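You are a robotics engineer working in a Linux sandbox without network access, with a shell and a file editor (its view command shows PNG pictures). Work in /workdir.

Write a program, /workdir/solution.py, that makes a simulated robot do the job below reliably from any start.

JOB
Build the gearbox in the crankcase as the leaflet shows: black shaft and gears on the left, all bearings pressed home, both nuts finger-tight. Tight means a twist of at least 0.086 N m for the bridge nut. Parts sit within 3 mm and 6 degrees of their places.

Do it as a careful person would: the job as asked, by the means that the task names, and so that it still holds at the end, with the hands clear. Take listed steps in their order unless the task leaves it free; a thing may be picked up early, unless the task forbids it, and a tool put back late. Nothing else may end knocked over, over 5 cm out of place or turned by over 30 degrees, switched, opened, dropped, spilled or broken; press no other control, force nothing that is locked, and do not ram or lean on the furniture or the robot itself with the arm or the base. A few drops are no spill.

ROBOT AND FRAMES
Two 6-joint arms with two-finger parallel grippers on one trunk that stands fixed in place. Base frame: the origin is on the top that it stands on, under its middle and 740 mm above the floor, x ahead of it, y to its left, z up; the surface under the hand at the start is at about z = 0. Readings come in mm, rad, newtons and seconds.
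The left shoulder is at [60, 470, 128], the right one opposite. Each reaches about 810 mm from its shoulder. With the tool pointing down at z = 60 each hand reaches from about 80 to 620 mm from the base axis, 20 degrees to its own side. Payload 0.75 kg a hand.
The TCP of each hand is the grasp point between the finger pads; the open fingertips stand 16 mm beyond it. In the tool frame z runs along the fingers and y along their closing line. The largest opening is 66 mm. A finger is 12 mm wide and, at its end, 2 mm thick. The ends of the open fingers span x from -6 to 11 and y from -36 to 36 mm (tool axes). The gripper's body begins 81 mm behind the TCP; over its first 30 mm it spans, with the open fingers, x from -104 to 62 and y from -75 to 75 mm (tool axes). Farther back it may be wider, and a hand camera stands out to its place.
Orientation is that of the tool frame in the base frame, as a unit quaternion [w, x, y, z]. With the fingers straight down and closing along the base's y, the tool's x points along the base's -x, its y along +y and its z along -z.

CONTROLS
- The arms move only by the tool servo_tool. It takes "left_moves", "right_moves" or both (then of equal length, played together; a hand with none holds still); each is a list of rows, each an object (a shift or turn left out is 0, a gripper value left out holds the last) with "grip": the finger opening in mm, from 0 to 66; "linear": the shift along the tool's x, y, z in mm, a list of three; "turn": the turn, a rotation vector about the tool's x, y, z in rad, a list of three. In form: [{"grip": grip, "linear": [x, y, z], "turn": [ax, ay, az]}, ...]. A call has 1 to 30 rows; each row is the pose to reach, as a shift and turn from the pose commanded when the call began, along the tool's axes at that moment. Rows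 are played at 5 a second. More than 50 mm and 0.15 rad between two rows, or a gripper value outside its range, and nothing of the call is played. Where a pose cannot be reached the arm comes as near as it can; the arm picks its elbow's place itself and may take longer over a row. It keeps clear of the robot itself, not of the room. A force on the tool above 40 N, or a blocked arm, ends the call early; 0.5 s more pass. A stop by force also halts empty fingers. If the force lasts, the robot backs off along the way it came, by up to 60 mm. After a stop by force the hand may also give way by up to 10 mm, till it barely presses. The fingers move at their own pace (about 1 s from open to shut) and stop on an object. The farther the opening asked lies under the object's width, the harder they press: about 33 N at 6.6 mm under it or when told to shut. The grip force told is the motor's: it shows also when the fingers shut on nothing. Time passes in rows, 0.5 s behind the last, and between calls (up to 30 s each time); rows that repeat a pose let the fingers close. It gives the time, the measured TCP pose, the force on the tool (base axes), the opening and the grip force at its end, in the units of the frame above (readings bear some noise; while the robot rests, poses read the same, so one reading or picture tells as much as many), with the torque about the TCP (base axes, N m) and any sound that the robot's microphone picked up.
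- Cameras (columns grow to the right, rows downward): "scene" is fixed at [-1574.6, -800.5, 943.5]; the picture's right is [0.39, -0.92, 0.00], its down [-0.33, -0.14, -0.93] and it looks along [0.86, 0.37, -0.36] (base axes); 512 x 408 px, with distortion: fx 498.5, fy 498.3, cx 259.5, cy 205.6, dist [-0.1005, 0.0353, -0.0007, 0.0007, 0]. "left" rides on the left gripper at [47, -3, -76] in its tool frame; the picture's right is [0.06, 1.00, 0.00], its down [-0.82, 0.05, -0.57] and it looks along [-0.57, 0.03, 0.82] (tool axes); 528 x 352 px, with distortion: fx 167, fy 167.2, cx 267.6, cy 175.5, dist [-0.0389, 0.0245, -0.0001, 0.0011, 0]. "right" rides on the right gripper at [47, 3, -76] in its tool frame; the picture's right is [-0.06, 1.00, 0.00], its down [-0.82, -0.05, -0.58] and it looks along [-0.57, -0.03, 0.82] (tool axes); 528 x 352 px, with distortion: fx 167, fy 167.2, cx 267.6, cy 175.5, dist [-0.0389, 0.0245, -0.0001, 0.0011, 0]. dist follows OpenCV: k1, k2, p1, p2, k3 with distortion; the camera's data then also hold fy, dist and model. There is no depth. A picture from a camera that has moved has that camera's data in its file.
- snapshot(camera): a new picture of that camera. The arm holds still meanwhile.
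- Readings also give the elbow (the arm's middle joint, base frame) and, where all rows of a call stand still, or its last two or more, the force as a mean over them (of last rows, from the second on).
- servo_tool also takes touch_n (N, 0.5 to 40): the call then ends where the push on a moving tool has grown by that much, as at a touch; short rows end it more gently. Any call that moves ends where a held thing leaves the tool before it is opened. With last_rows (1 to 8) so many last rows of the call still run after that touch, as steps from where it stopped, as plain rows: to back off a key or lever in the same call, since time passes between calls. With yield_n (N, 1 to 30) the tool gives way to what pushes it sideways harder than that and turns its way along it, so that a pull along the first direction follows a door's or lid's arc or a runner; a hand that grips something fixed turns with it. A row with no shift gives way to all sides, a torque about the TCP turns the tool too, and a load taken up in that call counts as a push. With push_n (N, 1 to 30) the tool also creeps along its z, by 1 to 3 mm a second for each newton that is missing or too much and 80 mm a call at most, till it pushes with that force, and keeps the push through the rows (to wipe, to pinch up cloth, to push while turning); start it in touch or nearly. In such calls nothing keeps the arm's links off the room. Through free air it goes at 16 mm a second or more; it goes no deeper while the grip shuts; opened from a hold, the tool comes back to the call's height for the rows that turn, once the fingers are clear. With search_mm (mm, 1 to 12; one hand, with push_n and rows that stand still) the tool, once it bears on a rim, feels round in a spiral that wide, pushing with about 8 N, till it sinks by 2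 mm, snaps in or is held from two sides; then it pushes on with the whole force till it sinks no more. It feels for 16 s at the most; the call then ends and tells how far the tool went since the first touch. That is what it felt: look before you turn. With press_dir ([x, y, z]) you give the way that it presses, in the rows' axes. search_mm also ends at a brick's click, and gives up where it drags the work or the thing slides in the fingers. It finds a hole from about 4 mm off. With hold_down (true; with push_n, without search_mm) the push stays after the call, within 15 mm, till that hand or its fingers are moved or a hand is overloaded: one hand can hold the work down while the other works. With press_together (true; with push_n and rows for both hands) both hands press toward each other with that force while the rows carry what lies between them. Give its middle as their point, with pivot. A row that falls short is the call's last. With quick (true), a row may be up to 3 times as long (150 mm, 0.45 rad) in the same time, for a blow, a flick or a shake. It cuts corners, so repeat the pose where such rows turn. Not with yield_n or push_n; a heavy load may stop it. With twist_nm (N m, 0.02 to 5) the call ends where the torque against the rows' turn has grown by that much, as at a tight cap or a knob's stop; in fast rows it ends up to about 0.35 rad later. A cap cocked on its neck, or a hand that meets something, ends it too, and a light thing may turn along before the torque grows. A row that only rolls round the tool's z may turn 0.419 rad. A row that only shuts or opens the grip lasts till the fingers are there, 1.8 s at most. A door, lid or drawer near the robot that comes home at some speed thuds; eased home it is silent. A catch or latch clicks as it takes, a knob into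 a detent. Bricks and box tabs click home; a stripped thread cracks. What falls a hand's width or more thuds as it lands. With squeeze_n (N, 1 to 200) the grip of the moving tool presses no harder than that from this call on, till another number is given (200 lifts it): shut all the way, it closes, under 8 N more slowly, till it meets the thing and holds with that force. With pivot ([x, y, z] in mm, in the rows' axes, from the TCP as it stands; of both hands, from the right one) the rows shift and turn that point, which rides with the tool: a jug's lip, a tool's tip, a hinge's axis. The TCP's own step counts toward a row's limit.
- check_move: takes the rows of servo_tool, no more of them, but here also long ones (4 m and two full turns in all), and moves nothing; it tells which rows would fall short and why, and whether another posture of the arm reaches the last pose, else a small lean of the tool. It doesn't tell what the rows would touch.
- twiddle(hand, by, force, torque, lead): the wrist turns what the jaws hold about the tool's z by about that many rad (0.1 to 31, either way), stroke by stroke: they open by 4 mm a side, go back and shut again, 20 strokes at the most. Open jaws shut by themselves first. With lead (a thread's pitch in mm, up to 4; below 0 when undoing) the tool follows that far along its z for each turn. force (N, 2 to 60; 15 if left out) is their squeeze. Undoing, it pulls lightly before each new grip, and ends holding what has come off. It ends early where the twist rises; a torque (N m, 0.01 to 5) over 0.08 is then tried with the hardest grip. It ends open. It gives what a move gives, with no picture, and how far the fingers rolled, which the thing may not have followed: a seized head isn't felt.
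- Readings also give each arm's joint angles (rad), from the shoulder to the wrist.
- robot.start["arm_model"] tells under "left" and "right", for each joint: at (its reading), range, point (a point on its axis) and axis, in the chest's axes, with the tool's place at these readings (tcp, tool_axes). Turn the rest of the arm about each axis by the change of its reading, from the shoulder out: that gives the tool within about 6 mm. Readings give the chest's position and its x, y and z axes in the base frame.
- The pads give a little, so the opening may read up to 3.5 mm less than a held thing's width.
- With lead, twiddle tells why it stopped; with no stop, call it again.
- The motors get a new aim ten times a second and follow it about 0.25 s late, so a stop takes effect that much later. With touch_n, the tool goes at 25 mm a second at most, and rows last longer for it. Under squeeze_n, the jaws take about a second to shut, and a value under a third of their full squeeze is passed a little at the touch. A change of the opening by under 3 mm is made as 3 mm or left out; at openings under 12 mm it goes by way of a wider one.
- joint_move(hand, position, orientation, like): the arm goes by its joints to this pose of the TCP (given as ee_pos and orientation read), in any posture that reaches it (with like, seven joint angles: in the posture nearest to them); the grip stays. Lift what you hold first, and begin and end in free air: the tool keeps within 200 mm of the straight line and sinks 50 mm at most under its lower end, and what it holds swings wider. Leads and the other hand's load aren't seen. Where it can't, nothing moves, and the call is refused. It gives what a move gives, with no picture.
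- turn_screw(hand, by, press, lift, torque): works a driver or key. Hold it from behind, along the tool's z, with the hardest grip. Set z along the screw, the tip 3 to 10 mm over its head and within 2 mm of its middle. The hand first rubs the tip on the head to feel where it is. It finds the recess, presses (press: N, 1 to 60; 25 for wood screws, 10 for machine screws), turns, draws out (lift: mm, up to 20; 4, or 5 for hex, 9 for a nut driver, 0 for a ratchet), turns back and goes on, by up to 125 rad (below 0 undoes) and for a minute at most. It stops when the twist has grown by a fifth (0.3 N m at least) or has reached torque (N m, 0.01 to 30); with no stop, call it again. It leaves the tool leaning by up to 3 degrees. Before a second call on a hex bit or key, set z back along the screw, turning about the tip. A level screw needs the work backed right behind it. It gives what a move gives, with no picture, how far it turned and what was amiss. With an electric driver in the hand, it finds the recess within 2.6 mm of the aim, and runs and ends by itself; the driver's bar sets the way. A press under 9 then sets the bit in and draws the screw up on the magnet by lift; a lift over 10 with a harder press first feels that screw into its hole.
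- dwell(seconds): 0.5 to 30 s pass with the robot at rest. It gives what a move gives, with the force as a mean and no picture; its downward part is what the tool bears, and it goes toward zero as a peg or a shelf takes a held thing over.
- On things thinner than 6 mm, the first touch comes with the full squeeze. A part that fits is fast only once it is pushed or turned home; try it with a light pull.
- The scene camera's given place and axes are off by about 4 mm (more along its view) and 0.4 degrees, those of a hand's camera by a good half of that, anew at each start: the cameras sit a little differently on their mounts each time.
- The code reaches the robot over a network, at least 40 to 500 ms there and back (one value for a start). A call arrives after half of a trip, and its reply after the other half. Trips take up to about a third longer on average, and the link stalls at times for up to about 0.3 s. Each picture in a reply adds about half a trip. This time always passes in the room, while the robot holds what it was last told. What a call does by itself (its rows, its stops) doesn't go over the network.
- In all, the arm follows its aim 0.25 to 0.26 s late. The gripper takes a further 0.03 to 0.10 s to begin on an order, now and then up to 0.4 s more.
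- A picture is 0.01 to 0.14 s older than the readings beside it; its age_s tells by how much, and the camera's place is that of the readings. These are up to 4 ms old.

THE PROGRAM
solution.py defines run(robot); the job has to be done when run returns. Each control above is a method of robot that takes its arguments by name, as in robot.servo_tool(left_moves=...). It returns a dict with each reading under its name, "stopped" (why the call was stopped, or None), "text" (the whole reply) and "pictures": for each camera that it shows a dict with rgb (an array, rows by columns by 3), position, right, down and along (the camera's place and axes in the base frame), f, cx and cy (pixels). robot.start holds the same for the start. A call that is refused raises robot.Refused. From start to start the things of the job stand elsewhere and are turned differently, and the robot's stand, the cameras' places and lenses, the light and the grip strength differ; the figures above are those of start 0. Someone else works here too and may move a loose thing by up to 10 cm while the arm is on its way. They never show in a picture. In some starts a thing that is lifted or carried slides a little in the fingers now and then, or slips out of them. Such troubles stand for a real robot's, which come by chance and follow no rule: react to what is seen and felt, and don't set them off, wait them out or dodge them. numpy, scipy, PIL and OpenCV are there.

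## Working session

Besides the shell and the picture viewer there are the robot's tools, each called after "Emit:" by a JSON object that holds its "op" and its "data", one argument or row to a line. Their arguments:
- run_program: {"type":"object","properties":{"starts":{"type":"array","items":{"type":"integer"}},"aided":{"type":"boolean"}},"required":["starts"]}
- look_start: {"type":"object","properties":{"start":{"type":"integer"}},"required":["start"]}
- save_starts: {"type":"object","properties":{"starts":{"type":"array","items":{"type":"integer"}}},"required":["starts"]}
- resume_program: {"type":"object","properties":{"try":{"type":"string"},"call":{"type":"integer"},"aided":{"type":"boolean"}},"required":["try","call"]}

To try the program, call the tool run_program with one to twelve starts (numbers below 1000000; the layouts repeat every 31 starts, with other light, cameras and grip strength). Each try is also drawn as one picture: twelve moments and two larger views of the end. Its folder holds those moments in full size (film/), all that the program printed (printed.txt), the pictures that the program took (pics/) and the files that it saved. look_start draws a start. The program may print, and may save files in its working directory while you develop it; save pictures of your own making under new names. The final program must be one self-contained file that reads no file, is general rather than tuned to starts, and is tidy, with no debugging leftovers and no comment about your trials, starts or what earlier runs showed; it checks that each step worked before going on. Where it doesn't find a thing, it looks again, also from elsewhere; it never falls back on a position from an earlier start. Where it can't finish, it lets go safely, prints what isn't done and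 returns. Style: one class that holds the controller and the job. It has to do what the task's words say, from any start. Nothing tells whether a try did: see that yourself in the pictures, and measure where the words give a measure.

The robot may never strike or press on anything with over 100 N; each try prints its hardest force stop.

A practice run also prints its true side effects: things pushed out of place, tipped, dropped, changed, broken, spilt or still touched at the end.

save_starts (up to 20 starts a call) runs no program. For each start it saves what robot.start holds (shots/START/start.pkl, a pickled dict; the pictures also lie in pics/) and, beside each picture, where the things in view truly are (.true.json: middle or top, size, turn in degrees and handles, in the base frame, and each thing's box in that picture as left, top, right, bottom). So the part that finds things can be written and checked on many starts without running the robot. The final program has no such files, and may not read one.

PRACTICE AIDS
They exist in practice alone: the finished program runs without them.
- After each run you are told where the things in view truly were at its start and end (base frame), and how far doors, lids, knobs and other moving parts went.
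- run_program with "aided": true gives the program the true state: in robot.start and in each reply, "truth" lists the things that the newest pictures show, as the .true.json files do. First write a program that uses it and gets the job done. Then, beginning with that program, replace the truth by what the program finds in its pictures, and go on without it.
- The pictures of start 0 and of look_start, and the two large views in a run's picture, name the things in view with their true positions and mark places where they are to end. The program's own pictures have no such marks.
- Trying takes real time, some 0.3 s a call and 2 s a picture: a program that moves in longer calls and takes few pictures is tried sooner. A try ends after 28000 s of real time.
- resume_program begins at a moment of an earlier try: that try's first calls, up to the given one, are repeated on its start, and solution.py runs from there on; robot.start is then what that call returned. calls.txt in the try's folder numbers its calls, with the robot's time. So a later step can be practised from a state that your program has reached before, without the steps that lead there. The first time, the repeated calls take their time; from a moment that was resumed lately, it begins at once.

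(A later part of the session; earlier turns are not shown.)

```bash
cd /workdir && wc -l src/*.py && cat dev.py off.py ed.py build.py
```

```text
   88 src/10_head.py
  163 src/20_geometry.py
   95 src/22_parts.py
  122 src/25_solids.py
  464 src/30_vision.py
  125 src/40_motion.py
   75 src/45_routes.py
  111 src/50_survey.py
  108 src/52_finding.py
   98 src/55_planning.py
  117 src/60_handling.py
  134 src/65_fitting.py
   62 src/70_job.py
 1762 total
"""dev wrapper for whole runs: logs, keeps views, saves a state before each attempt; can resume."""
import sys,glob,traceback
from devrun import *
from gearbox import *
import gearbox
np.set_printoptions(precision=1)
TN={'large bearing':'large bearing','small bearing':'small bearing','spacer':'brass spacer','white gear':'white ringed silver gear','sprocket':'front sprocket','nut':'bridge nut','bridge':'bearing bridge','main shaft':'main shaft','output shaft':'output shaft','board':'board'}
for c in('red','yellow','blue'):
    for b in('silver','black'): TN[f'{c} {b} gear']=f'{c} ringed {b} gear'
def truth(job,name): return [(t['centre'],t.get('tilt'),t.get('yaw')) for t in (job.robot.truth or []) if TN[name] in t['name']]
def fdesc(name,f): return '%s %s tilt %.0f yaw %.0f'%(name,middle(PARTS[name],f).round(1),np.degrees(np.arccos(min(1,f[2,2]))),np.degrees(np.arctan2(f[1,2],f[0,2]) if lies(f) else heading(f)))
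class Dev(Gearbox):
    verbose=False; resumed=False
    def L(s,*a): log(s.robot.n,'t=%.0f'%s.robot.t,*a)
    def explore(s):
        if s.resumed: return
        t=time.process_time(); Gearbox.explore(s); s.L('EXPLORED cpu %.0f'%(time.process_time()-t),'case',s.case[:3,3],'missing',[k for k in PARTS if s.missing(k)])
        for t in s.things: log('    ',fdesc(t.name,t.frame))
    def attempt(s,action,step):
        key=(action.__name__,step.name,round(step.place[1,3]))
        s.__dict__.setdefault('done_keys',[])
        if key in s.done_keys: return True
        def logged(step):
            t=time.process_time(); s.L('BEGIN',*key)
            try: action(step)
            except Failure as f: s.L('FAILURE',f,truth(s,step.name)); raise
            s.L('OK',*key,'cpu %.0f'%(time.process_time()-t),truth(s,step.name) if key[0]=='fit' else '')
        save(s,str(key)); ok=Gearbox.attempt(s,logged,step)
        if ok: s.done_keys.append(key)
        return ok
    def take(s,thing,way,yaw):
        s.L('take',way.arm.side,fdesc(thing.name,thing.frame),'grip yaw %.2f lean %.2f'%(wrap(yaw),way.lean)); Gearbox.take(s,thing,way,yaw); s.L('  width %.1f'%way.arm.width)
    def put_down(s,arm,frame,yaw):
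        s.L('put_down',arm.side,fdesc(arm.load.name,frame)); Gearbox.put_down(s,arm,frame,yaw)
    def measure_load(s,a,v):
        old=a.held; ok=Gearbox.measure_load(s,a,v); h=a.held
        s.L('  held',*((h[:3,3]-old[:3,3],np.degrees(turn_vector(h[:3,:3]@old[:3,:3].T))) if ok else ('NOT SEEN',)),'mid',middle(PARTS[a.load.name],invert(a.fix)@s.tool(a)@h)-s.case[:3,3],truth(s,a.load.name)); return ok
    def sink(s,arm,goal,heights):
        h=Gearbox.sink(s,arm,goal,heights); s.L('  sink to %.1f of %.1f'%(h,heights[-1]),arm.force,carry(s.tool(arm),arm.tip)[:2]-carry(arm.fix@goal,arm.tip)[:2]); return h
    def push(s,arm,goal,force):
        Gearbox.push(s,arm,goal,force); s.L('  push',arm.side,force,'snapped',s.snapped,'at',DEBUG[-1])
    def roll(s,arm,angle,*a,**k):
        a0=arm.angles[5]; r=Gearbox.roll(s,arm,angle,*a,**k); s.L('  roll %.2f got %.2f'%(angle,(arm.angles[5]-a0)*arm.sense),k,'w %.1f'%arm.width,'F',arm.force,'tq',s.reply[arm.side+'_torque'],s.tool(arm)[:3,3]-s.case[:3,3],truth(s,'nut')); return r
    def inspect(s,arm,step,*a,**k):
        f=Gearbox.inspect(s,arm,step,*a,**k); s.L('  inspect',None if f is None else (f[:3,3],'tilt %.0f'%np.degrees(tilt_of(f))));return f
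    def look_at(s,point,*a,**k):
        v=Gearbox.look_at(s,point,*a,**k); hasattr(s,'done_keys') and s.L('  look_at',point,v and v.arm.side); return v
    def travel(s,arm,goal,*a,**k):
        ok=Gearbox.travel(s,arm,goal,*a,**k)
        if not ok and 'room' not in k: s.L('  travel FAILED',arm.side,goal[:3,3],arm.force)
        return ok
def go(robot,state=None,cls=Dev,**attrs):
    if state: job=load(cls,robot,'/workdir/runs/'+state); job.resumed=True; [setattr(a,'sense',np.sign(a.axes[5]@a.tool[:3,2])) for a in job.arms]
    else: job=cls(Proxy(robot))
    job.__dict__.update(attrs); keep_views(job)
    try: job.run()
    except Exception: log(traceback.format_exc()); print(traceback.format_exc()[-600:])
    job.L('END'); save(job,'end'); return job
"""offline replay of survey views -> list of things, compared with the truth.  off.py [starts...]"""
import sys,time,os
os.environ.setdefault('OMP_NUM_THREADS','1'); os.environ.setdefault('OPENBLAS_NUM_THREADS','1')
from vw import *
cv2.setNumThreads(1)
TN={'large bearing':'large bearing','small bearing':'small bearing','spacer':'brass spacer','white gear':'white ringed silver gear','sprocket':'front sprocket','nut':'bridge nut','bridge':'bearing bridge','main shaft':'main shaft','output shaft':'output shaft','board':'shaft board'}
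for c in('red','yellow','blue'):
    for b in('silver','black'): TN[f'{c} {b} gear']=f'{c} ringed {b} gear'
RUN={s:'045_start%d'%s for s in(2,3,10,14,5,0,4,7)}; RUN.update({s:'047_start%d'%s for s in(1,6,8,9,11,12,13,15,16,17,18,19)})
HI={2:84,3:86,10:82,14:86,5:84,0:86,4:82,7:84}
def replay(run,hi=9999,state=None):
    n,d=pickle.load(open(state or sorted(glob.glob(f'/workdir/runs/{run}/state_*.pkl'))[0],'rb')); vs=views(run,0,min(n,hi))
    job=Gearbox.__new__(Gearbox); job.arms=d['arms']; job.case=d['case']; job.things=[]; job.fitted=[]; job.walls=[]; job.leads={}; job.doubts=[]
    job.far_bench=np.zeros(FAR_BENCH.shape[:2]); arms={a.side:a for a in job.arms}
    for a in job.arms: a.load=None; a.sense=np.sign(a.axes[5]@a.tool[:3,2])
    for v in vs: v.arm=arms[v.side]; v.camera=true_camera(v.arm,v.angles)[0]; v.screens=np.array(job.fixtures())
    return job,vs
def truths(vs):
    T=[]
    for v in vs:
        for t in v.truth or []:
            if not any(u['name']==t['name'] and np.linalg.norm(np.subtract(u['centre'],t['centre']))<8 for u in T): T.append(t)
    return T
def fdesc(name,f): return '%-14s %s tilt %3.0f yaw %4.0f'%(name,middle(PARTS[name],f).round(0),np.degrees(np.arccos(min(1,f[2,2]))),np.degrees(np.arctan2(f[1,2],f[0,2]) if lies(f) else heading(f)))
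def align(job,T):
    P=[(middle(PARTS[t.name],t.frame)[:2]@(1,1j),complex(*u['centre'][:2])) for t in job.things for u in T if PARTS[t.name].rings and u['name']==TN[t.name]]
    P=np.array([p for p in P if abs(p[0]-p[1])<25]); a,b=np.polyfit(P[:,1],P[:,0],1)
    for u in T: z=complex(*u['centre'][:2])*a+b; u['at']=np.array([z.real,z.imag,u['centre'][2]])
def err(name,f,T): return min([np.linalg.norm(middle(PARTS[name],f)-u['at']) for u in T if u['name']==TN[name]]+[999])
def stock(job,vs):
    f=f'/workdir/v/rings{job.case[0,3]:.3f}.pkl'
    if os.path.exists(f): job.things=pickle.load(open(f,'rb'))
    else:
        for v in vs: job.list_rings(v,RINGED)
        pickle.dump(job.things,open(f,'wb'))
    job.take_stock(vs)
def one(s):
    job,vs=replay(RUN[s],HI.get(s,9999)); t0=time.process_time(); DEBUG.clear(); stock(job,vs); T=truths(vs); align(job,T)
    out=['== start %d cpu %.0f case %s missing %s'%(s,time.process_time()-t0,job.case[:2,3].round(),[(k,[u['at'].round().tolist() for u in T if u['name']==TN[k]]) for k in PARTS if job.missing(k)])]
    out+=['   OFF %.1f '%err(t.name,t.frame,T)+fdesc(t.name,t.frame) for t in job.things if 3.5<err(t.name,t.frame,T)<(39 if t.name in('nut','small bearing','board') else 9999)]
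    sc=lambda k,good:max([sh+x/2 for n,x,sh,f in DEBUG if n==k and (min([np.linalg.norm(middle(PARTS[k],f)-middle(PARTS[k],t.frame)) for t in job.loose(k)]+[99])<8)==good]+[0])
    o=[u['at'] for u in T if u['name']=='output shaft']; out[0]+=' board->shaft %s'%[carry(invert(b.frame),o[0]).round()[:2] for b in job.loose('board')]
    out[0]+='\n   '+' '.join('%s %.2f/%.2f'%(k[:4],sc(k,True),sc(k,False)) for k in SHAPED)
    pickle.dump((job,T,list(DEBUG)),open(f'/workdir/v/stock{s}.pkl','wb')); return '\n'.join(out)
if __name__=='__main__':
    from multiprocessing import Pool
    with Pool(2) as p:
        for o in p.imap(one,[int(a) for a in sys.argv[1:]] or range(20)): print(o,flush=True)
def sub(p,a,b,n=1):
    s=open(p).read(); assert a in s,(p,a); open(p,'w').write(s.replace(a,b) if n==0 else s.replace(a,b,n))
def cut(p,a,b,new):
    s=open(p).read(); i=s.index(a); j=len(s) if b is None else s.index(b,i); open(p,'w').write(s[:i]+new+s[j:])
N='/workdir/src/52_finding.py'
H,G,P,S,V,M,R,U,L,D,F,J=['/workdir/src/'+f for f in '10_head.py 20_geometry.py 22_parts.py 25_solids.py 30_vision.py 40_motion.py 45_routes.py 50_survey.py 55_planning.py 60_handling.py 65_fitting.py 70_job.py'.split()]
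import glob
open('/workdir/gearbox.py','w').write(''.join(open(f).read() for f in sorted(glob.glob('/workdir/src/*.py'))))
```

```bash
cd /workdir && cat src/10_head.py src/20_geometry.py src/22_parts.py src/25_solids.py
```

```text
"""Builds the gearbox of the leaflet with two soft arms and their hand cameras.

The arms first calibrate themselves on the crankcase's bolt holes and on the parts that lie on the
bench. Each part is then found, picked up, measured in the fingers, brought to its place and checked.
Lengths are in mm; a pose is a 4 x 4 matrix in the base frame.
"""
from itertools import islice
from types import SimpleNamespace as Record

import cv2
import numpy as np
from scipy import ndimage
from scipy.spatial import ConvexHull
from scipy.spatial.transform import Rotation

X, Y, Z = np.eye(3)
DOWN = np.diag([-1.0, 1.0, -1.0])

# The robot.
JOINTS = [0, 1, 3, 4, 5, 6]
DEAD_BAND = np.array([2.2, 11.0, 5.5, 1.0, 1.3, 1.3]) / 1000
STILL = np.array([.5, .7, .7, 1.3, 1.3, 3.0]) / 1000
REVERSAL = .003
STIFFNESS = np.array([43, 265, 227, 78, 37, 10.4]) * 1000
CALIBRATION_SPREAD = np.array([6, 6, 4, .008, .008] + [.05] * 6 + [2.5] * 3 + [.005] * 3)
CONTACT, BEARING, LAG = 8.0, 5.0, 2.0
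WRIST, REACH = 200.0, 575.0
TIP, PAD_X = 16.0, 3.0
OPEN = 66.0
FINGER = np.array([(x, y, z) for z, xs, ys in ((16, (-3, 9), (0, 2.5)), (0, (-9, 13), (1.5, 8)),
                                               (-47, (-27, 27), (7, 26)), (-75, (-21, 21), (7, 26)))
                   for x in xs for y in ys], float)
BODY = np.array([(x, y, -92, 19) for x in (-19, 4) for y in (-60, -40, -20, 0, 20, 40, 60)]
                + [(-60, 0, -118, 27), (-91, 0, -118, 27), (52, 0, -84, 15)]
                + [(0, 0, z, 44) for z in (-135, -168, -200)], float)
MARGIN, HOVER = 18.0, 35.0
PROBES = np.array([(0, 0), (0, 0), (1.3, 0), (-1.3, 0), (0, 1.3), (0, -1.3), (0, 0), (1.8, 1.8), (-1.8, -1.8), (1.8, -1.8), (-1.8, 1.8)])
ROUTE_HEIGHTS = (75, 150, 190)
RELAY_LEANS, SIDE_LEANS = (.1, .3, .5, .7, -.15, -.35), (.85, 1.0, 1.3, 1.6, 1.9, -.8, -1.3, -1.6, -1.9)
TWISTS = [.09 * count * way for count in range(1, 7) for way in (1, -1)]
ATTEMPTS = 8
MAP_STEP = 2.0
SURE = 1.0

# Stands of the left hand for the survey, at the crankcase and over the bench: x, y, yaw, lean and roll.
CASE_STANDS = [(20, 50, -.4, .1, 0), (40, 30, -1.6, 0, -.15), (-10, 20, .5, .25, .1), (10, 0, 1.6, 0, .15),
               (50, 70, -.9, .35, -.1), (0, 40, 2.4, .1, -.1)]
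BENCH_STANDS = [(200, 130, -2.9, .1, 0), (190, 260, -2.6, .1, .1), (290, 280, -.9, -.1, 0), (390, 260, .5, .1, -.1),
                (420, 330, -.4, .2, .1), (400, 420, 1.5, 0, -.1), (440, 520, .2, .15, 0), (320, 440, 2.4, .15, .1),
                (250, 590, 2.3, .1, 0), (300, 400, -1.7, .1, -.1), (220, 310, 2.8, .1, 0),
                (130, 270, 2.9, .1, 0), (120, 170, -2.3, .1, -.1)]
DEBUG = []

# How far a part may be from where it is thought to be: shifts and turns.
FLAT, ASKEW, SAME = (3, 3, .1, .002, .002, .1), (3, 3, 3, .1, .1, .1), (.2, .2, .1, .002, .002, .003)
IN_HAND, ON_AXIS = (.5, .25, .5, .01, .05, .01), (.3, .3, 2, .02, .02, .1)

# The crankcase in its own frame: the origin is on the bench, midway between the two seats.
BOLT_HOLES = np.array([[-57.44, 82.94], [-59.05, -10.28], [-45.32, -98.83], [45.74, -98.47], [64.94, -12.23],
                       [148.95, -2.72], [134.92, 80.09], [81.12, 96.39], [26.31, 103.8]])
CASE_WALL = np.array([(-59, 80), (-59, -75), (-48, -97), (-30, -104), (32, -104), (50, -96), (60, -75), (60, -14), (100, -23),
                      (130, -17), (150, -2), (160, 32), (150, 60), (135, 80), (135, 109), (80, 109), (81, 80), (66, 72),
                      (50, 95), (26, 104), (-30, 104), (-48, 96)])
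CASE_AHEAD = 280.0
RIM_Z, FLOOR_Z = 45.4, 22.0
SEAT_Y, SEAT_Z = 20.58, 38.5
STUD_Y, STUD_Z, PILLAR_Z = 82.3, 124.0, 100.0
BOARD_HOLE, BOARD_FOOT = 35.0, 7.5
PITCH, TORQUE, STROKE = 1.25, .13, 5.0

# The far side of the bench, where the leaflet stands and leans back.
FAR_BENCH = np.stack(np.meshgrid(np.arange(470, 720, 10), np.arange(-715, 720, 10), [0.0], indexing="ij"), -1)[:, :, 0]
LEAFLET_LEAN = .33

# Colours against the bench: log brightness, log red over green, log blue over green.
HOLE, SHADE = (-.7, .03, .03), (-.1, 0, 0)
STEEL, WHITE, BLACK = (.3, .12, .13), (.6, .12, .13), (-.7, .1, .1)
RED, YELLOW, BLUE = (-.1, .8, .1), (.25, .3, -.62), (0, -.22, .52)
STEEL_TEETH, BLACK_TEETH = (-.12, .07, .06), (-.55, .05, .05)
BENCH_TINT, DARK_TINT = ((-.6, -.06, -.06), (.4, .06, .06)), ((-9, -9, -9), (-.45, 9, 9))
STEEL_TINT, WOOD_TINT = ((-.5, .05, -.02), (9, .4, .4)), ((-.4, .25, -9), (9, 9, -.08))
PALE_TINT, BRASS_TINT = ((-.6, .06, -9), (9, 9, 9)), ((-.8, .05, -9), (9, 9, .03))
ANY_TINT = (-9, 9)
COLOUR_WEIGHT, EDGE_AXES = np.float32([1, 2, 2]), np.float32([(.33, .33, .33), (3, -3, 0), (0, -3, 3)]).T
REDNESS, YELLOWNESS, BLUENESS = (1, -1, 0), (.5, .5, -1), (-1, 0, 1)
LIGHT, DARK = (.33, .33, .33), (-.33, -.33, -.33)


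def unit(vector):
    return vector / np.linalg.norm(vector, axis=-1, keepdims=True)


def turn(vector):
    return cv2.Rodrigues(np.asarray(vector, float))[0]


def turn_vector(matrix):
    return Rotation.from_matrix(matrix).as_rotvec()


def pose(position=(0, 0, 0), axes=np.eye(3)):
    result = np.eye(4)
    result[:3, :3], result[:3, 3] = axes, position
    return result


def square(axes):
    u, _, vt = np.linalg.svd(np.array(axes, float).T)
    return u @ vt


def invert(frame):
    return pose(-frame[:3, 3] @ frame[:3, :3], frame[:3, :3].T)


def carry(frame, points):
    return np.asarray(points, float) @ frame[:3, :3].T + frame[:3, 3]


def shifted(frame, shift):
    return pose(frame[:3, 3] + shift, frame[:3, :3])


def nudged(frame, twist):
    """The frame, shifted by twist[:3] and turned about its own origin by twist[3:] (base axes)."""
    return pose(frame[:3, 3] + twist[:3], turn(twist[3:]) @ frame[:3, :3])


def difference(goal, frame):
    return np.r_[goal[:3, 3] - frame[:3, 3], turn_vector(goal[:3, :3] @ frame[:3, :3].T)]


def tool_pose(position, yaw, lean=0.0):
    """Fingers down, the camera looking along yaw; a positive lean points the fingers that way, too."""
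    return pose(position, turn(Z * yaw) @ turn(-Y * lean) @ DOWN)


def wrap(angle, period=2 * np.pi):
    return (angle + period / 2) % period - period / 2


def circle(count):
    angles = np.arange(count) * 2 * np.pi / count
    return np.c_[np.cos(angles), np.sin(angles), np.zeros(count)]


def grid(centre, half, step):
    steps = np.arange(-round(half / step), round(half / step) + 1) * step
    return np.asarray(centre, float) + np.stack(np.meshgrid(steps, steps, [0.0], indexing="ij"), -1)[:, :, 0]


def chain(arm, angles):
    """The tool's pose at these joint angles, and each joint's axis and a point on it."""
    rotation, shift, axes, points = np.eye(3), np.zeros(3), [], []
    for axis, point, angle in zip(arm.axes, arm.points, angles - arm.zero):
        axes.append(rotation @ axis)
        points.append(rotation @ point + shift)
        rotation = rotation @ turn(axis * angle)
        shift = points[-1] - rotation @ point
    return pose(shift, rotation) @ arm.tool, np.array(axes), np.array(points)


def twists(axes, points, at):
    return np.c_[np.cross(axes, at - points), axes].T


def solve_chain(arm, goal, angles):
    """The joint angles near the given ones that reach the goal, or None."""
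    angles = np.array(angles, float)
    for _ in range(25):
        tool, axes, points = chain(arm, angles)
        error = difference(goal, tool)
        if np.abs(error[:3]).max() < .005 and np.abs(error[3:]).max() < 2e-5:
            return angles
        step = np.linalg.lstsq(twists(axes, points, tool[:3, 3]), error, rcond=None)[0]
        angles += step / max(1, np.abs(step).max() / .5)
    return None


def mounting(arm):
    """Where the arm's foot truly stands, against where it is said to."""
    tilt = turn(np.r_[arm.calibration[3:5], 0])
    return pose(arm.calibration[:3] + arm.shoulder - tilt @ arm.shoulder, tilt)


def true_tool(arm, angles):
    return mounting(arm) @ chain(arm, angles + arm.calibration[5:11])[0]


def true_mount(arm):
    return arm.mount @ pose(arm.calibration[11:14], turn(arm.calibration[14:]))


def true_camera(arm, angles):
    """The hand camera's pose, and how it moves with each figure of the calibration."""
    foot = mounting(arm)
    tool, axes, points = chain(arm, angles + arm.calibration[5:11])
    camera = foot @ tool @ true_mount(arm)
    slopes = np.zeros((6, len(arm.calibration)))
    slopes[:3, :3] = np.eye(3)
    slopes[:, 3:5] = twists(np.eye(3)[:2], carry(foot, arm.shoulder), camera[:3, 3])
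    slopes[:, 5:11] = twists(axes @ foot[:3, :3].T, carry(foot, points), camera[:3, 3])
    slopes[:3, 11:14] = slopes[3:, 14:] = camera[:3, :3]
    return camera, slopes


def joint_angles(arm, goal, stretch=0.0):
    """The readings at which the tool truly has this pose, or None where it is out of the arm's easy reach."""
    goal = invert(mounting(arm)) @ goal
    wrist = carry(goal, -WRIST * Z) - arm.shoulder
    if np.linalg.norm(wrist) > REACH + stretch:
        return None
    seed = np.array([np.arctan2(wrist[1], wrist[0]) * arm.axes[0, 2], .2, 1.3, 0, 1.6, 0])
    tool, axes, _ = chain(arm, seed)
    seed[5] = np.arctan2(np.cross(tool[:3, 1], goal[:3, 1]) @ axes[5], tool[:3, 1] @ goal[:3, 1])
    angles = solve_chain(arm, goal, seed)
    if angles is None:
        return None
    angles -= arm.calibration[5:11]
    room = np.minimum(angles - arm.limits[:, 0], arm.limits[:, 1] - angles)
    return angles if room.min() > .14 - stretch / 150 else None


def rows_between(arm, start, goal, stride):
    """How many rows a move between two sets of joint angles needs."""
    tools = [chain(arm, angles)[0] for angles in np.linspace(start, goal, 5)]
    steps = np.array([difference(after, before) for before, after in zip(tools, tools[1:])]) * 4
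    return 1 + int(max(np.linalg.norm(steps[:, :3], axis=1).max() / stride,
                       np.linalg.norm(steps[:, 3:], axis=1).max() / .135))


def strain(arm, angles):
    """Grows as the arm stretches and its wrist twists, where it moves less exactly."""
    wrist = chain(arm, angles)[2][4] - arm.shoulder
    return (max(0, np.linalg.norm(wrist) - 440) / 90) ** 2 + .08 * angles[5] ** 2 + .3 * angles[3] ** 2


def heading(frame):
    return np.arctan2(frame[1, 0], frame[0, 0])


def tilt_of(frame):
    return np.arccos(min(1, frame[2, 2]))


def lies(frame):
    return frame[2, 2] < .7


def opening(kind):
    return min(OPEN, kind.width + 12)


def loop(corners, step):
    """Points at even steps round an anticlockwise polygon, and their outward normals."""
    corners = np.r_[corners, corners[:1]]
    along = np.r_[0, np.cumsum(np.linalg.norm(np.diff(corners, axis=0), axis=1))]
    marks = np.linspace(0, along[-1], int(along[-1] / step), endpoint=False) + step / 2
    before, after = (np.array([np.interp(marks + lead, along, axis) for axis in corners.T]).T for lead in (-.2, .2))
    return np.c_[(before + after) / 2, np.cross(unit(after - before), Z)]


def bridge_face():
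    rims = np.vstack([circle(48) * radius + X * side * x for x, radius in ((SEAT_Y, 20.7), (STUD_Y, 11)) for side in (1, -1)])
    holes = [circle(48) * radius + X * side * x for x, radius in ((SEAT_Y, 14), (STUD_Y, 4.1)) for side in (1, -1)]
    return np.vstack([loop(rims[ConvexHull(rims[:, :2]).vertices], 5)] + [loop(hole[::-1], 2.5) for hole in holes])


def sprocket_face():
    angles = np.arange(260) * 2 * np.pi / 260
    return loop(circle(260) * (30 - 7.3 * np.abs(np.sin(6.5 * angles)))[:, None] - 4 * Z, 2.3)


def kind_of(profile, width, depth, count=1, length=0.0, bands=None, rings=(), tint=ANY_TINT, bore=0.0, face=None, wall=0.0,
            pad=PAD_X):
    """profile: (radius, depth under the top) at the end of each section; length draws it out sideways.
    width, depth and pad: where the fingertips grip it. bands: the top face's colours out to each radius.
    rings: the colour axis and radii of its clearest bands. tint: the range of its colours.
    face: a plate's outline, and wall: its thickness."""
    return Record(profile=profile, radius=max(profile)[0], height=profile[-1][1], width=width, depth=depth, count=count,
                  length=length, bands=bands, rings=rings, tint=tint, bore=bore, face=face, wall=wall, pad=pad)


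def bearing(radius, height, depth, seal, axis, inner, outer):
    return kind_of([(radius, height)], 2 * radius, depth, 2, rings=[(axis, inner, outer)],
                   bands=[(5.8, HOLE), (inner, STEEL), (outer, seal), (radius, STEEL)])


def gear(radius, body, paint, axis, inner, outer):
    bands = [(8.6, HOLE), (inner, body), (outer, paint), (radius, BLACK_TEETH if body == BLACK else STEEL_TEETH)]
    return kind_of([(radius, 12)], 2 * radius, 8, bands=bands, rings=[(axis, inner, outer)] + [(axis, 8.6, outer)] * (paint == WHITE))


PARTS = {
    "large bearing": bearing(16, 10, 5.5, BLACK, DARK, 9.6, 13.23),
    "small bearing": bearing(14, 8, 4.5, RED, REDNESS, 8.19, 12.5),
    "white gear": gear(30.5, STEEL, WHITE, LIGHT, 21.6, 26.18),
    "red silver gear": gear(27, STEEL, RED, REDNESS, 18.11, 22.68),
    "red black gear": gear(17.3, BLACK, RED, REDNESS, 10.25, 13.43),
    "yellow silver gear": gear(24.5, STEEL, YELLOW, YELLOWNESS, 15.56, 19.78),
    "yellow black gear": gear(20, BLACK, YELLOW, YELLOWNESS, 10.89, 15.75),
    "blue silver gear": gear(21.7, STEEL, BLUE, BLUENESS, 13.08, 17.04),
    "blue black gear": gear(22.5, BLACK, BLUE, BLUENESS, 13.32, 18.45),
    "spacer": kind_of([(11.3, .6), (12, 7.4), (11.3, 8)], 24, 5, 2, bore=8.7, tint=BRASS_TINT),
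    "sprocket": kind_of([(10, 4), (29.8, 12)], 59, 9, face=sprocket_face(), wall=6, tint=BRASS_TINT),
    "nut": kind_of([(6.3, .7), (6.8, 8.2), (8.3, 10)], 13.5, 5.5, 2, bore=4.2, tint=DARK_TINT, pad=0),
    "bridge": kind_of([(20.5, 10)], 41, 7, length=145, tint=STEEL_TINT, face=bridge_face()),
    "board": kind_of([(22, 16)], 44, 0, length=84, tint=WOOD_TINT, wall=16,
                     face=loop(np.array([(60, 22, 0), (-60, 22, 0), (-60, -22, 0), (60, -22, 0)]), 4)),
    "main shaft": kind_of([(4.7, .9), (5.9, 15), (7.4, 16), (8.3, 60), (13.4, 71.3), (10.5, 74.5), (5.8, 83)], 17, 38,
                          tint=DARK_TINT),
    "output shaft": kind_of([(3.8, 2), (5.8, 28.7), (7.5, 29.8), (8.45, 85.5), (10.5, 88.5), (6, 97)], 17, 46,
                            tint=PALE_TINT),
}
RINGED = [name for name in PARTS if PARTS[name].rings]
SHAPED = ["board", "bridge", "sprocket", "main shaft", "output shaft", "spacer", "nut"]


def step_of(name, y, top, mouth, over=0.0, floor=None, depth=None, release=.5, slack=LAG, mesh=-9.0, stuck=5.0,
            leans=(0, .15, .3, .45), upright=4, relay=7):
    """y and top: the part's place in the crankcase. mouth: the height at which its foot meets what takes it.
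    over: what it has to be carried over. floor: what the fingertips stay over. depth: how deep they grip it.
    release and slack: how far over its place it is let go. mesh: from this height down, teeth may stop it.
    leans: the tool's; upright and relay: the costs of leaning and of setting it down on the way."""
    kind = PARTS[name]
    return Record(name=name, place=pose((-.2, y, top), turn(Z * np.pi / 2)), entry=mouth + kind.height - top,
                  rise=max(mouth + 6, over) + kind.height + 12 - top, floor=floor, depth=depth or kind.depth,
                  release=release, slack=slack, stuck=stuck, begun=False, probe=.5 if floor else 1.0, mesh=mesh, leans=leans, upright=upright, relay=relay)


def leaflet_steps():
    """The steps of the leaflet, in its order."""
    ends = {-SEAT_Y: 128.5, SEAT_Y: 114.5}
    gears = [("white gear", -SEAT_Y, 55)] + [(f"{colour} {body} gear", y, top)
                                             for colour, top in (("red", 67), ("yellow", 79), ("blue", 91))
                                             for body, y in (("silver", -SEAT_Y), ("black", SEAT_Y))]
    pressed = {"depth": 3.7, "leans": (0, .1, .2, .3), "upright": 30}
    return ([step_of("large bearing", y, 40, SEAT_Z, floor=SEAT_Z, slack=1.3, stuck=3.8, **pressed) for y in ends]
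            + [step_of(name, y, ends[y], 40, 50, leans=(0, .15, .3, .45, .6, .75, .9, 1.0), upright=1, relay=20, slack=3.5)
               for name, y in zip(("output shaft", "main shaft"), ends)]
            + [step_of(name, y, top, 99.5, ends[y], mesh=14) for name, y, top in gears]
            + [step_of("spacer", y, 99, 99.5, ends[y]) for y in ends]
            + [step_of("bridge", 0, 110, STUD_Z, max(ends.values()))]
            + [step_of("small bearing", y, 112, ends[y], floor=110, slack=4, stuck=7.5, **pressed) for y in ends]
            + [step_of("nut", y, 120, STUD_Z, release=8.5, slack=2.5, stuck=11, leans=(0,)) for y in (-STUD_Y, STUD_Y)]
            + [step_of("sprocket", -SEAT_Y, 124, ends[-SEAT_Y], mesh=20, leans=(0, .15, .3), upright=15)])


def thing_of(name, frame, floor=None, rise=HOVER):
    """A part where it lies; floor is what the fingertips stay over, rise how far it has to be lifted."""
    return Record(name=name, frame=frame, floor=floor, rise=rise)


def solid(frame, radius, height, length=0.0, width=0.0):
    """A body under the frame's origin: an upright cylinder, drawn out along x by length and along y by width."""
    return np.r_[invert(frame @ pose(-Z * height / 2))[:3].ravel(), length / 2, width / 2, height / 2, radius]


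def sections(kind):
    """(radius, top, bottom) of each section of a part, as depths under its top."""
    return [(radius, top, bottom) for (_, top), (radius, bottom) in zip([(0, 0)] + kind.profile, kind.profile)]


def solids_of(kind, frame):
    return [solid(frame @ pose(-Z * top), radius, bottom - top, kind.length) for radius, top, bottom in sections(kind)]


def case_solids(case):
    """The crankcase's wall, its floor, and what stands on them."""
    posts = [(x, y, RIM_Z, 7) for x, y in BOLT_HOLES] + [(107, 30, FLOOR_Z, 50), (107, 30, SEAT_Z, 29)]
    for side in (1, -1):
        posts += [(0, side * SEAT_Y, SEAT_Z - 3, 20), (0, side * STUD_Y, PILLAR_Z, 10), (0, side * STUD_Y, STUD_Z, 4)]
    found = [solid(case @ pose((x, y, top)), radius, top) for x, y, top, radius in posts]
    found += [solid(case @ pose((x, y, FLOOR_Z)), 2, FLOOR_Z, *size) for x, y, *size in ((0, 0, 132, 224), (107, 88, 55, 42))]
    for start, end in zip(CASE_WALL, np.roll(CASE_WALL, 1, 0)):
        frame = pose((*(start + end) / 2, RIM_Z), turn(Z * np.arctan2(*(end - start)[::-1])))
        found.append(solid(case @ frame, 3.5, RIM_Z, np.linalg.norm(end - start)))
    return found


def gaps_from(points, solids):
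    """For each solid, the points' distances from it."""
    frames = solids[:, :12].reshape(-1, 3, 4)
    over = np.abs(frames[..., :3] @ points.reshape(-1, 3).T + frames[..., 3:]) - solids[:, 12:15, None]
    aside, above = np.hypot(*np.maximum(over[:, :2], 0).transpose(1, 0, 2)) - solids[:, 15:], over[:, 2]
    gaps = np.hypot(np.maximum(aside, 0), np.maximum(above, 0)) + np.minimum(np.maximum(aside, above), 0)
    return gaps.reshape(len(solids), *points.shape[:-1])


def gaps_to(points, solids):
    """Each point's distance from the nearest solid."""
    return gaps_from(points, np.asarray(solids)).min(0)


def clearance(balls, solids):
    """The least gap between balls (x, y, z, radius) and solids."""
    return (gaps_to(balls[:, :3], solids) - balls[:, 3]).min()


def middle(kind, frame):
    return carry(frame, -Z * kind.height / 2)


def lowest(kind, frame):
    """The height of a part's lowest point."""
    drop = max(depth * frame[2, 2] + radius * np.hypot(*frame[2, :2]) for radius, *ends in sections(kind) for depth in ends)
    return frame[2, 3] - drop - abs(frame[2, 0]) * kind.length / 2


def resting(kind, point, yaw=0.0, tilt=0.0):
    """The pose of a part whose middle is over the point and whose lowest point is level with it."""
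    frame = pose(point, turn(Z * yaw) @ turn(Y * tilt)) @ pose(Z * kind.height / 2)
    return shifted(frame, Z * (point[2] - lowest(kind, frame)))


def side_tilt(kind):
    """The tilt at which a part lies on its side."""
    return min(np.radians(range(75, 106)), key=lambda tilt: middle(kind, resting(kind, 0 * Z, 0, tilt))[2])


def fingers(width):
    """The corners of the two fingers in the tool's frame."""
    one = FINGER + Y * width / 2
    return np.array([one, one * (1, -1, 1)])


def tip_height(tool, width):
    return carry(tool, fingers(width))[..., 2].min()


def grip_pose(kind, frame, yaw, way, floor=None):
    """The tool's pose with the pads on a part's axis, and how far it had to be raised to keep them off the floor."""
    tool = frame @ tool_pose(-Z * way.depth, yaw, way.lean) @ pose((-kind.pad, 0, -TIP))
    lift = (floor or lowest(kind, frame)) + 1.5 - tip_height(tool, kind.width)
    return shifted(tool, Z * max(lift, -3 if lies(frame) else 0)), max(lift, 0)


def carry_balls(frame, balls):
    return np.c_[carry(frame, balls[:, :3]), balls[:, 3]]


def hand_balls(width):
    """Balls that fill the gripper, in the tool's frame."""
    cuts, balls = FINGER.reshape(-1, 4, 3)[::-1], []
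    for z in (15, 10, 4, -4, -14, -28, -44, -62):
        x0, y0, x1, y1 = (np.interp(z, cuts[:, 0, 2], cuts[:, corner, axis]) for corner in (0, 3) for axis in (0, 1))
        radius = (y1 - y0) / 2
        balls += [(x, side * (width + y0 + y1) / 2, z, radius)
                  for x in np.linspace(x0 + radius, x1 - radius, 4) for side in (1, -1)]
    return np.r_[balls, BODY]


def balls_of(kind):
    """Balls that fill a part, in its own frame."""
    balls = []
    for radius, top, bottom in sections(kind):
        size = min(radius, (bottom - top) / 2)
        balls += [(*(point + (x, 0, -depth)), size) for point in circle(12 if size < radius else 1) * (radius - size)
                  for x in np.linspace(-kind.length / 2, kind.length / 2, 1 + int(kind.length / 20))
                  for depth in np.linspace(top + size, bottom - size, 1 + int((bottom - top) / 13))]
    return np.array(balls)


def arm_balls(arm, angles, hand):
    """The hand's balls and those of the forearm, in the base frame."""
    tool, _, points = chain(arm, angles + arm.calibration[5:11])
    forearm = np.c_[np.linspace(points[2], points[4], 6)[1:-1], np.full(4, 40.0)]
    return carry_balls(mounting(arm), np.r_[carry_balls(tool, hand), forearm])
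```

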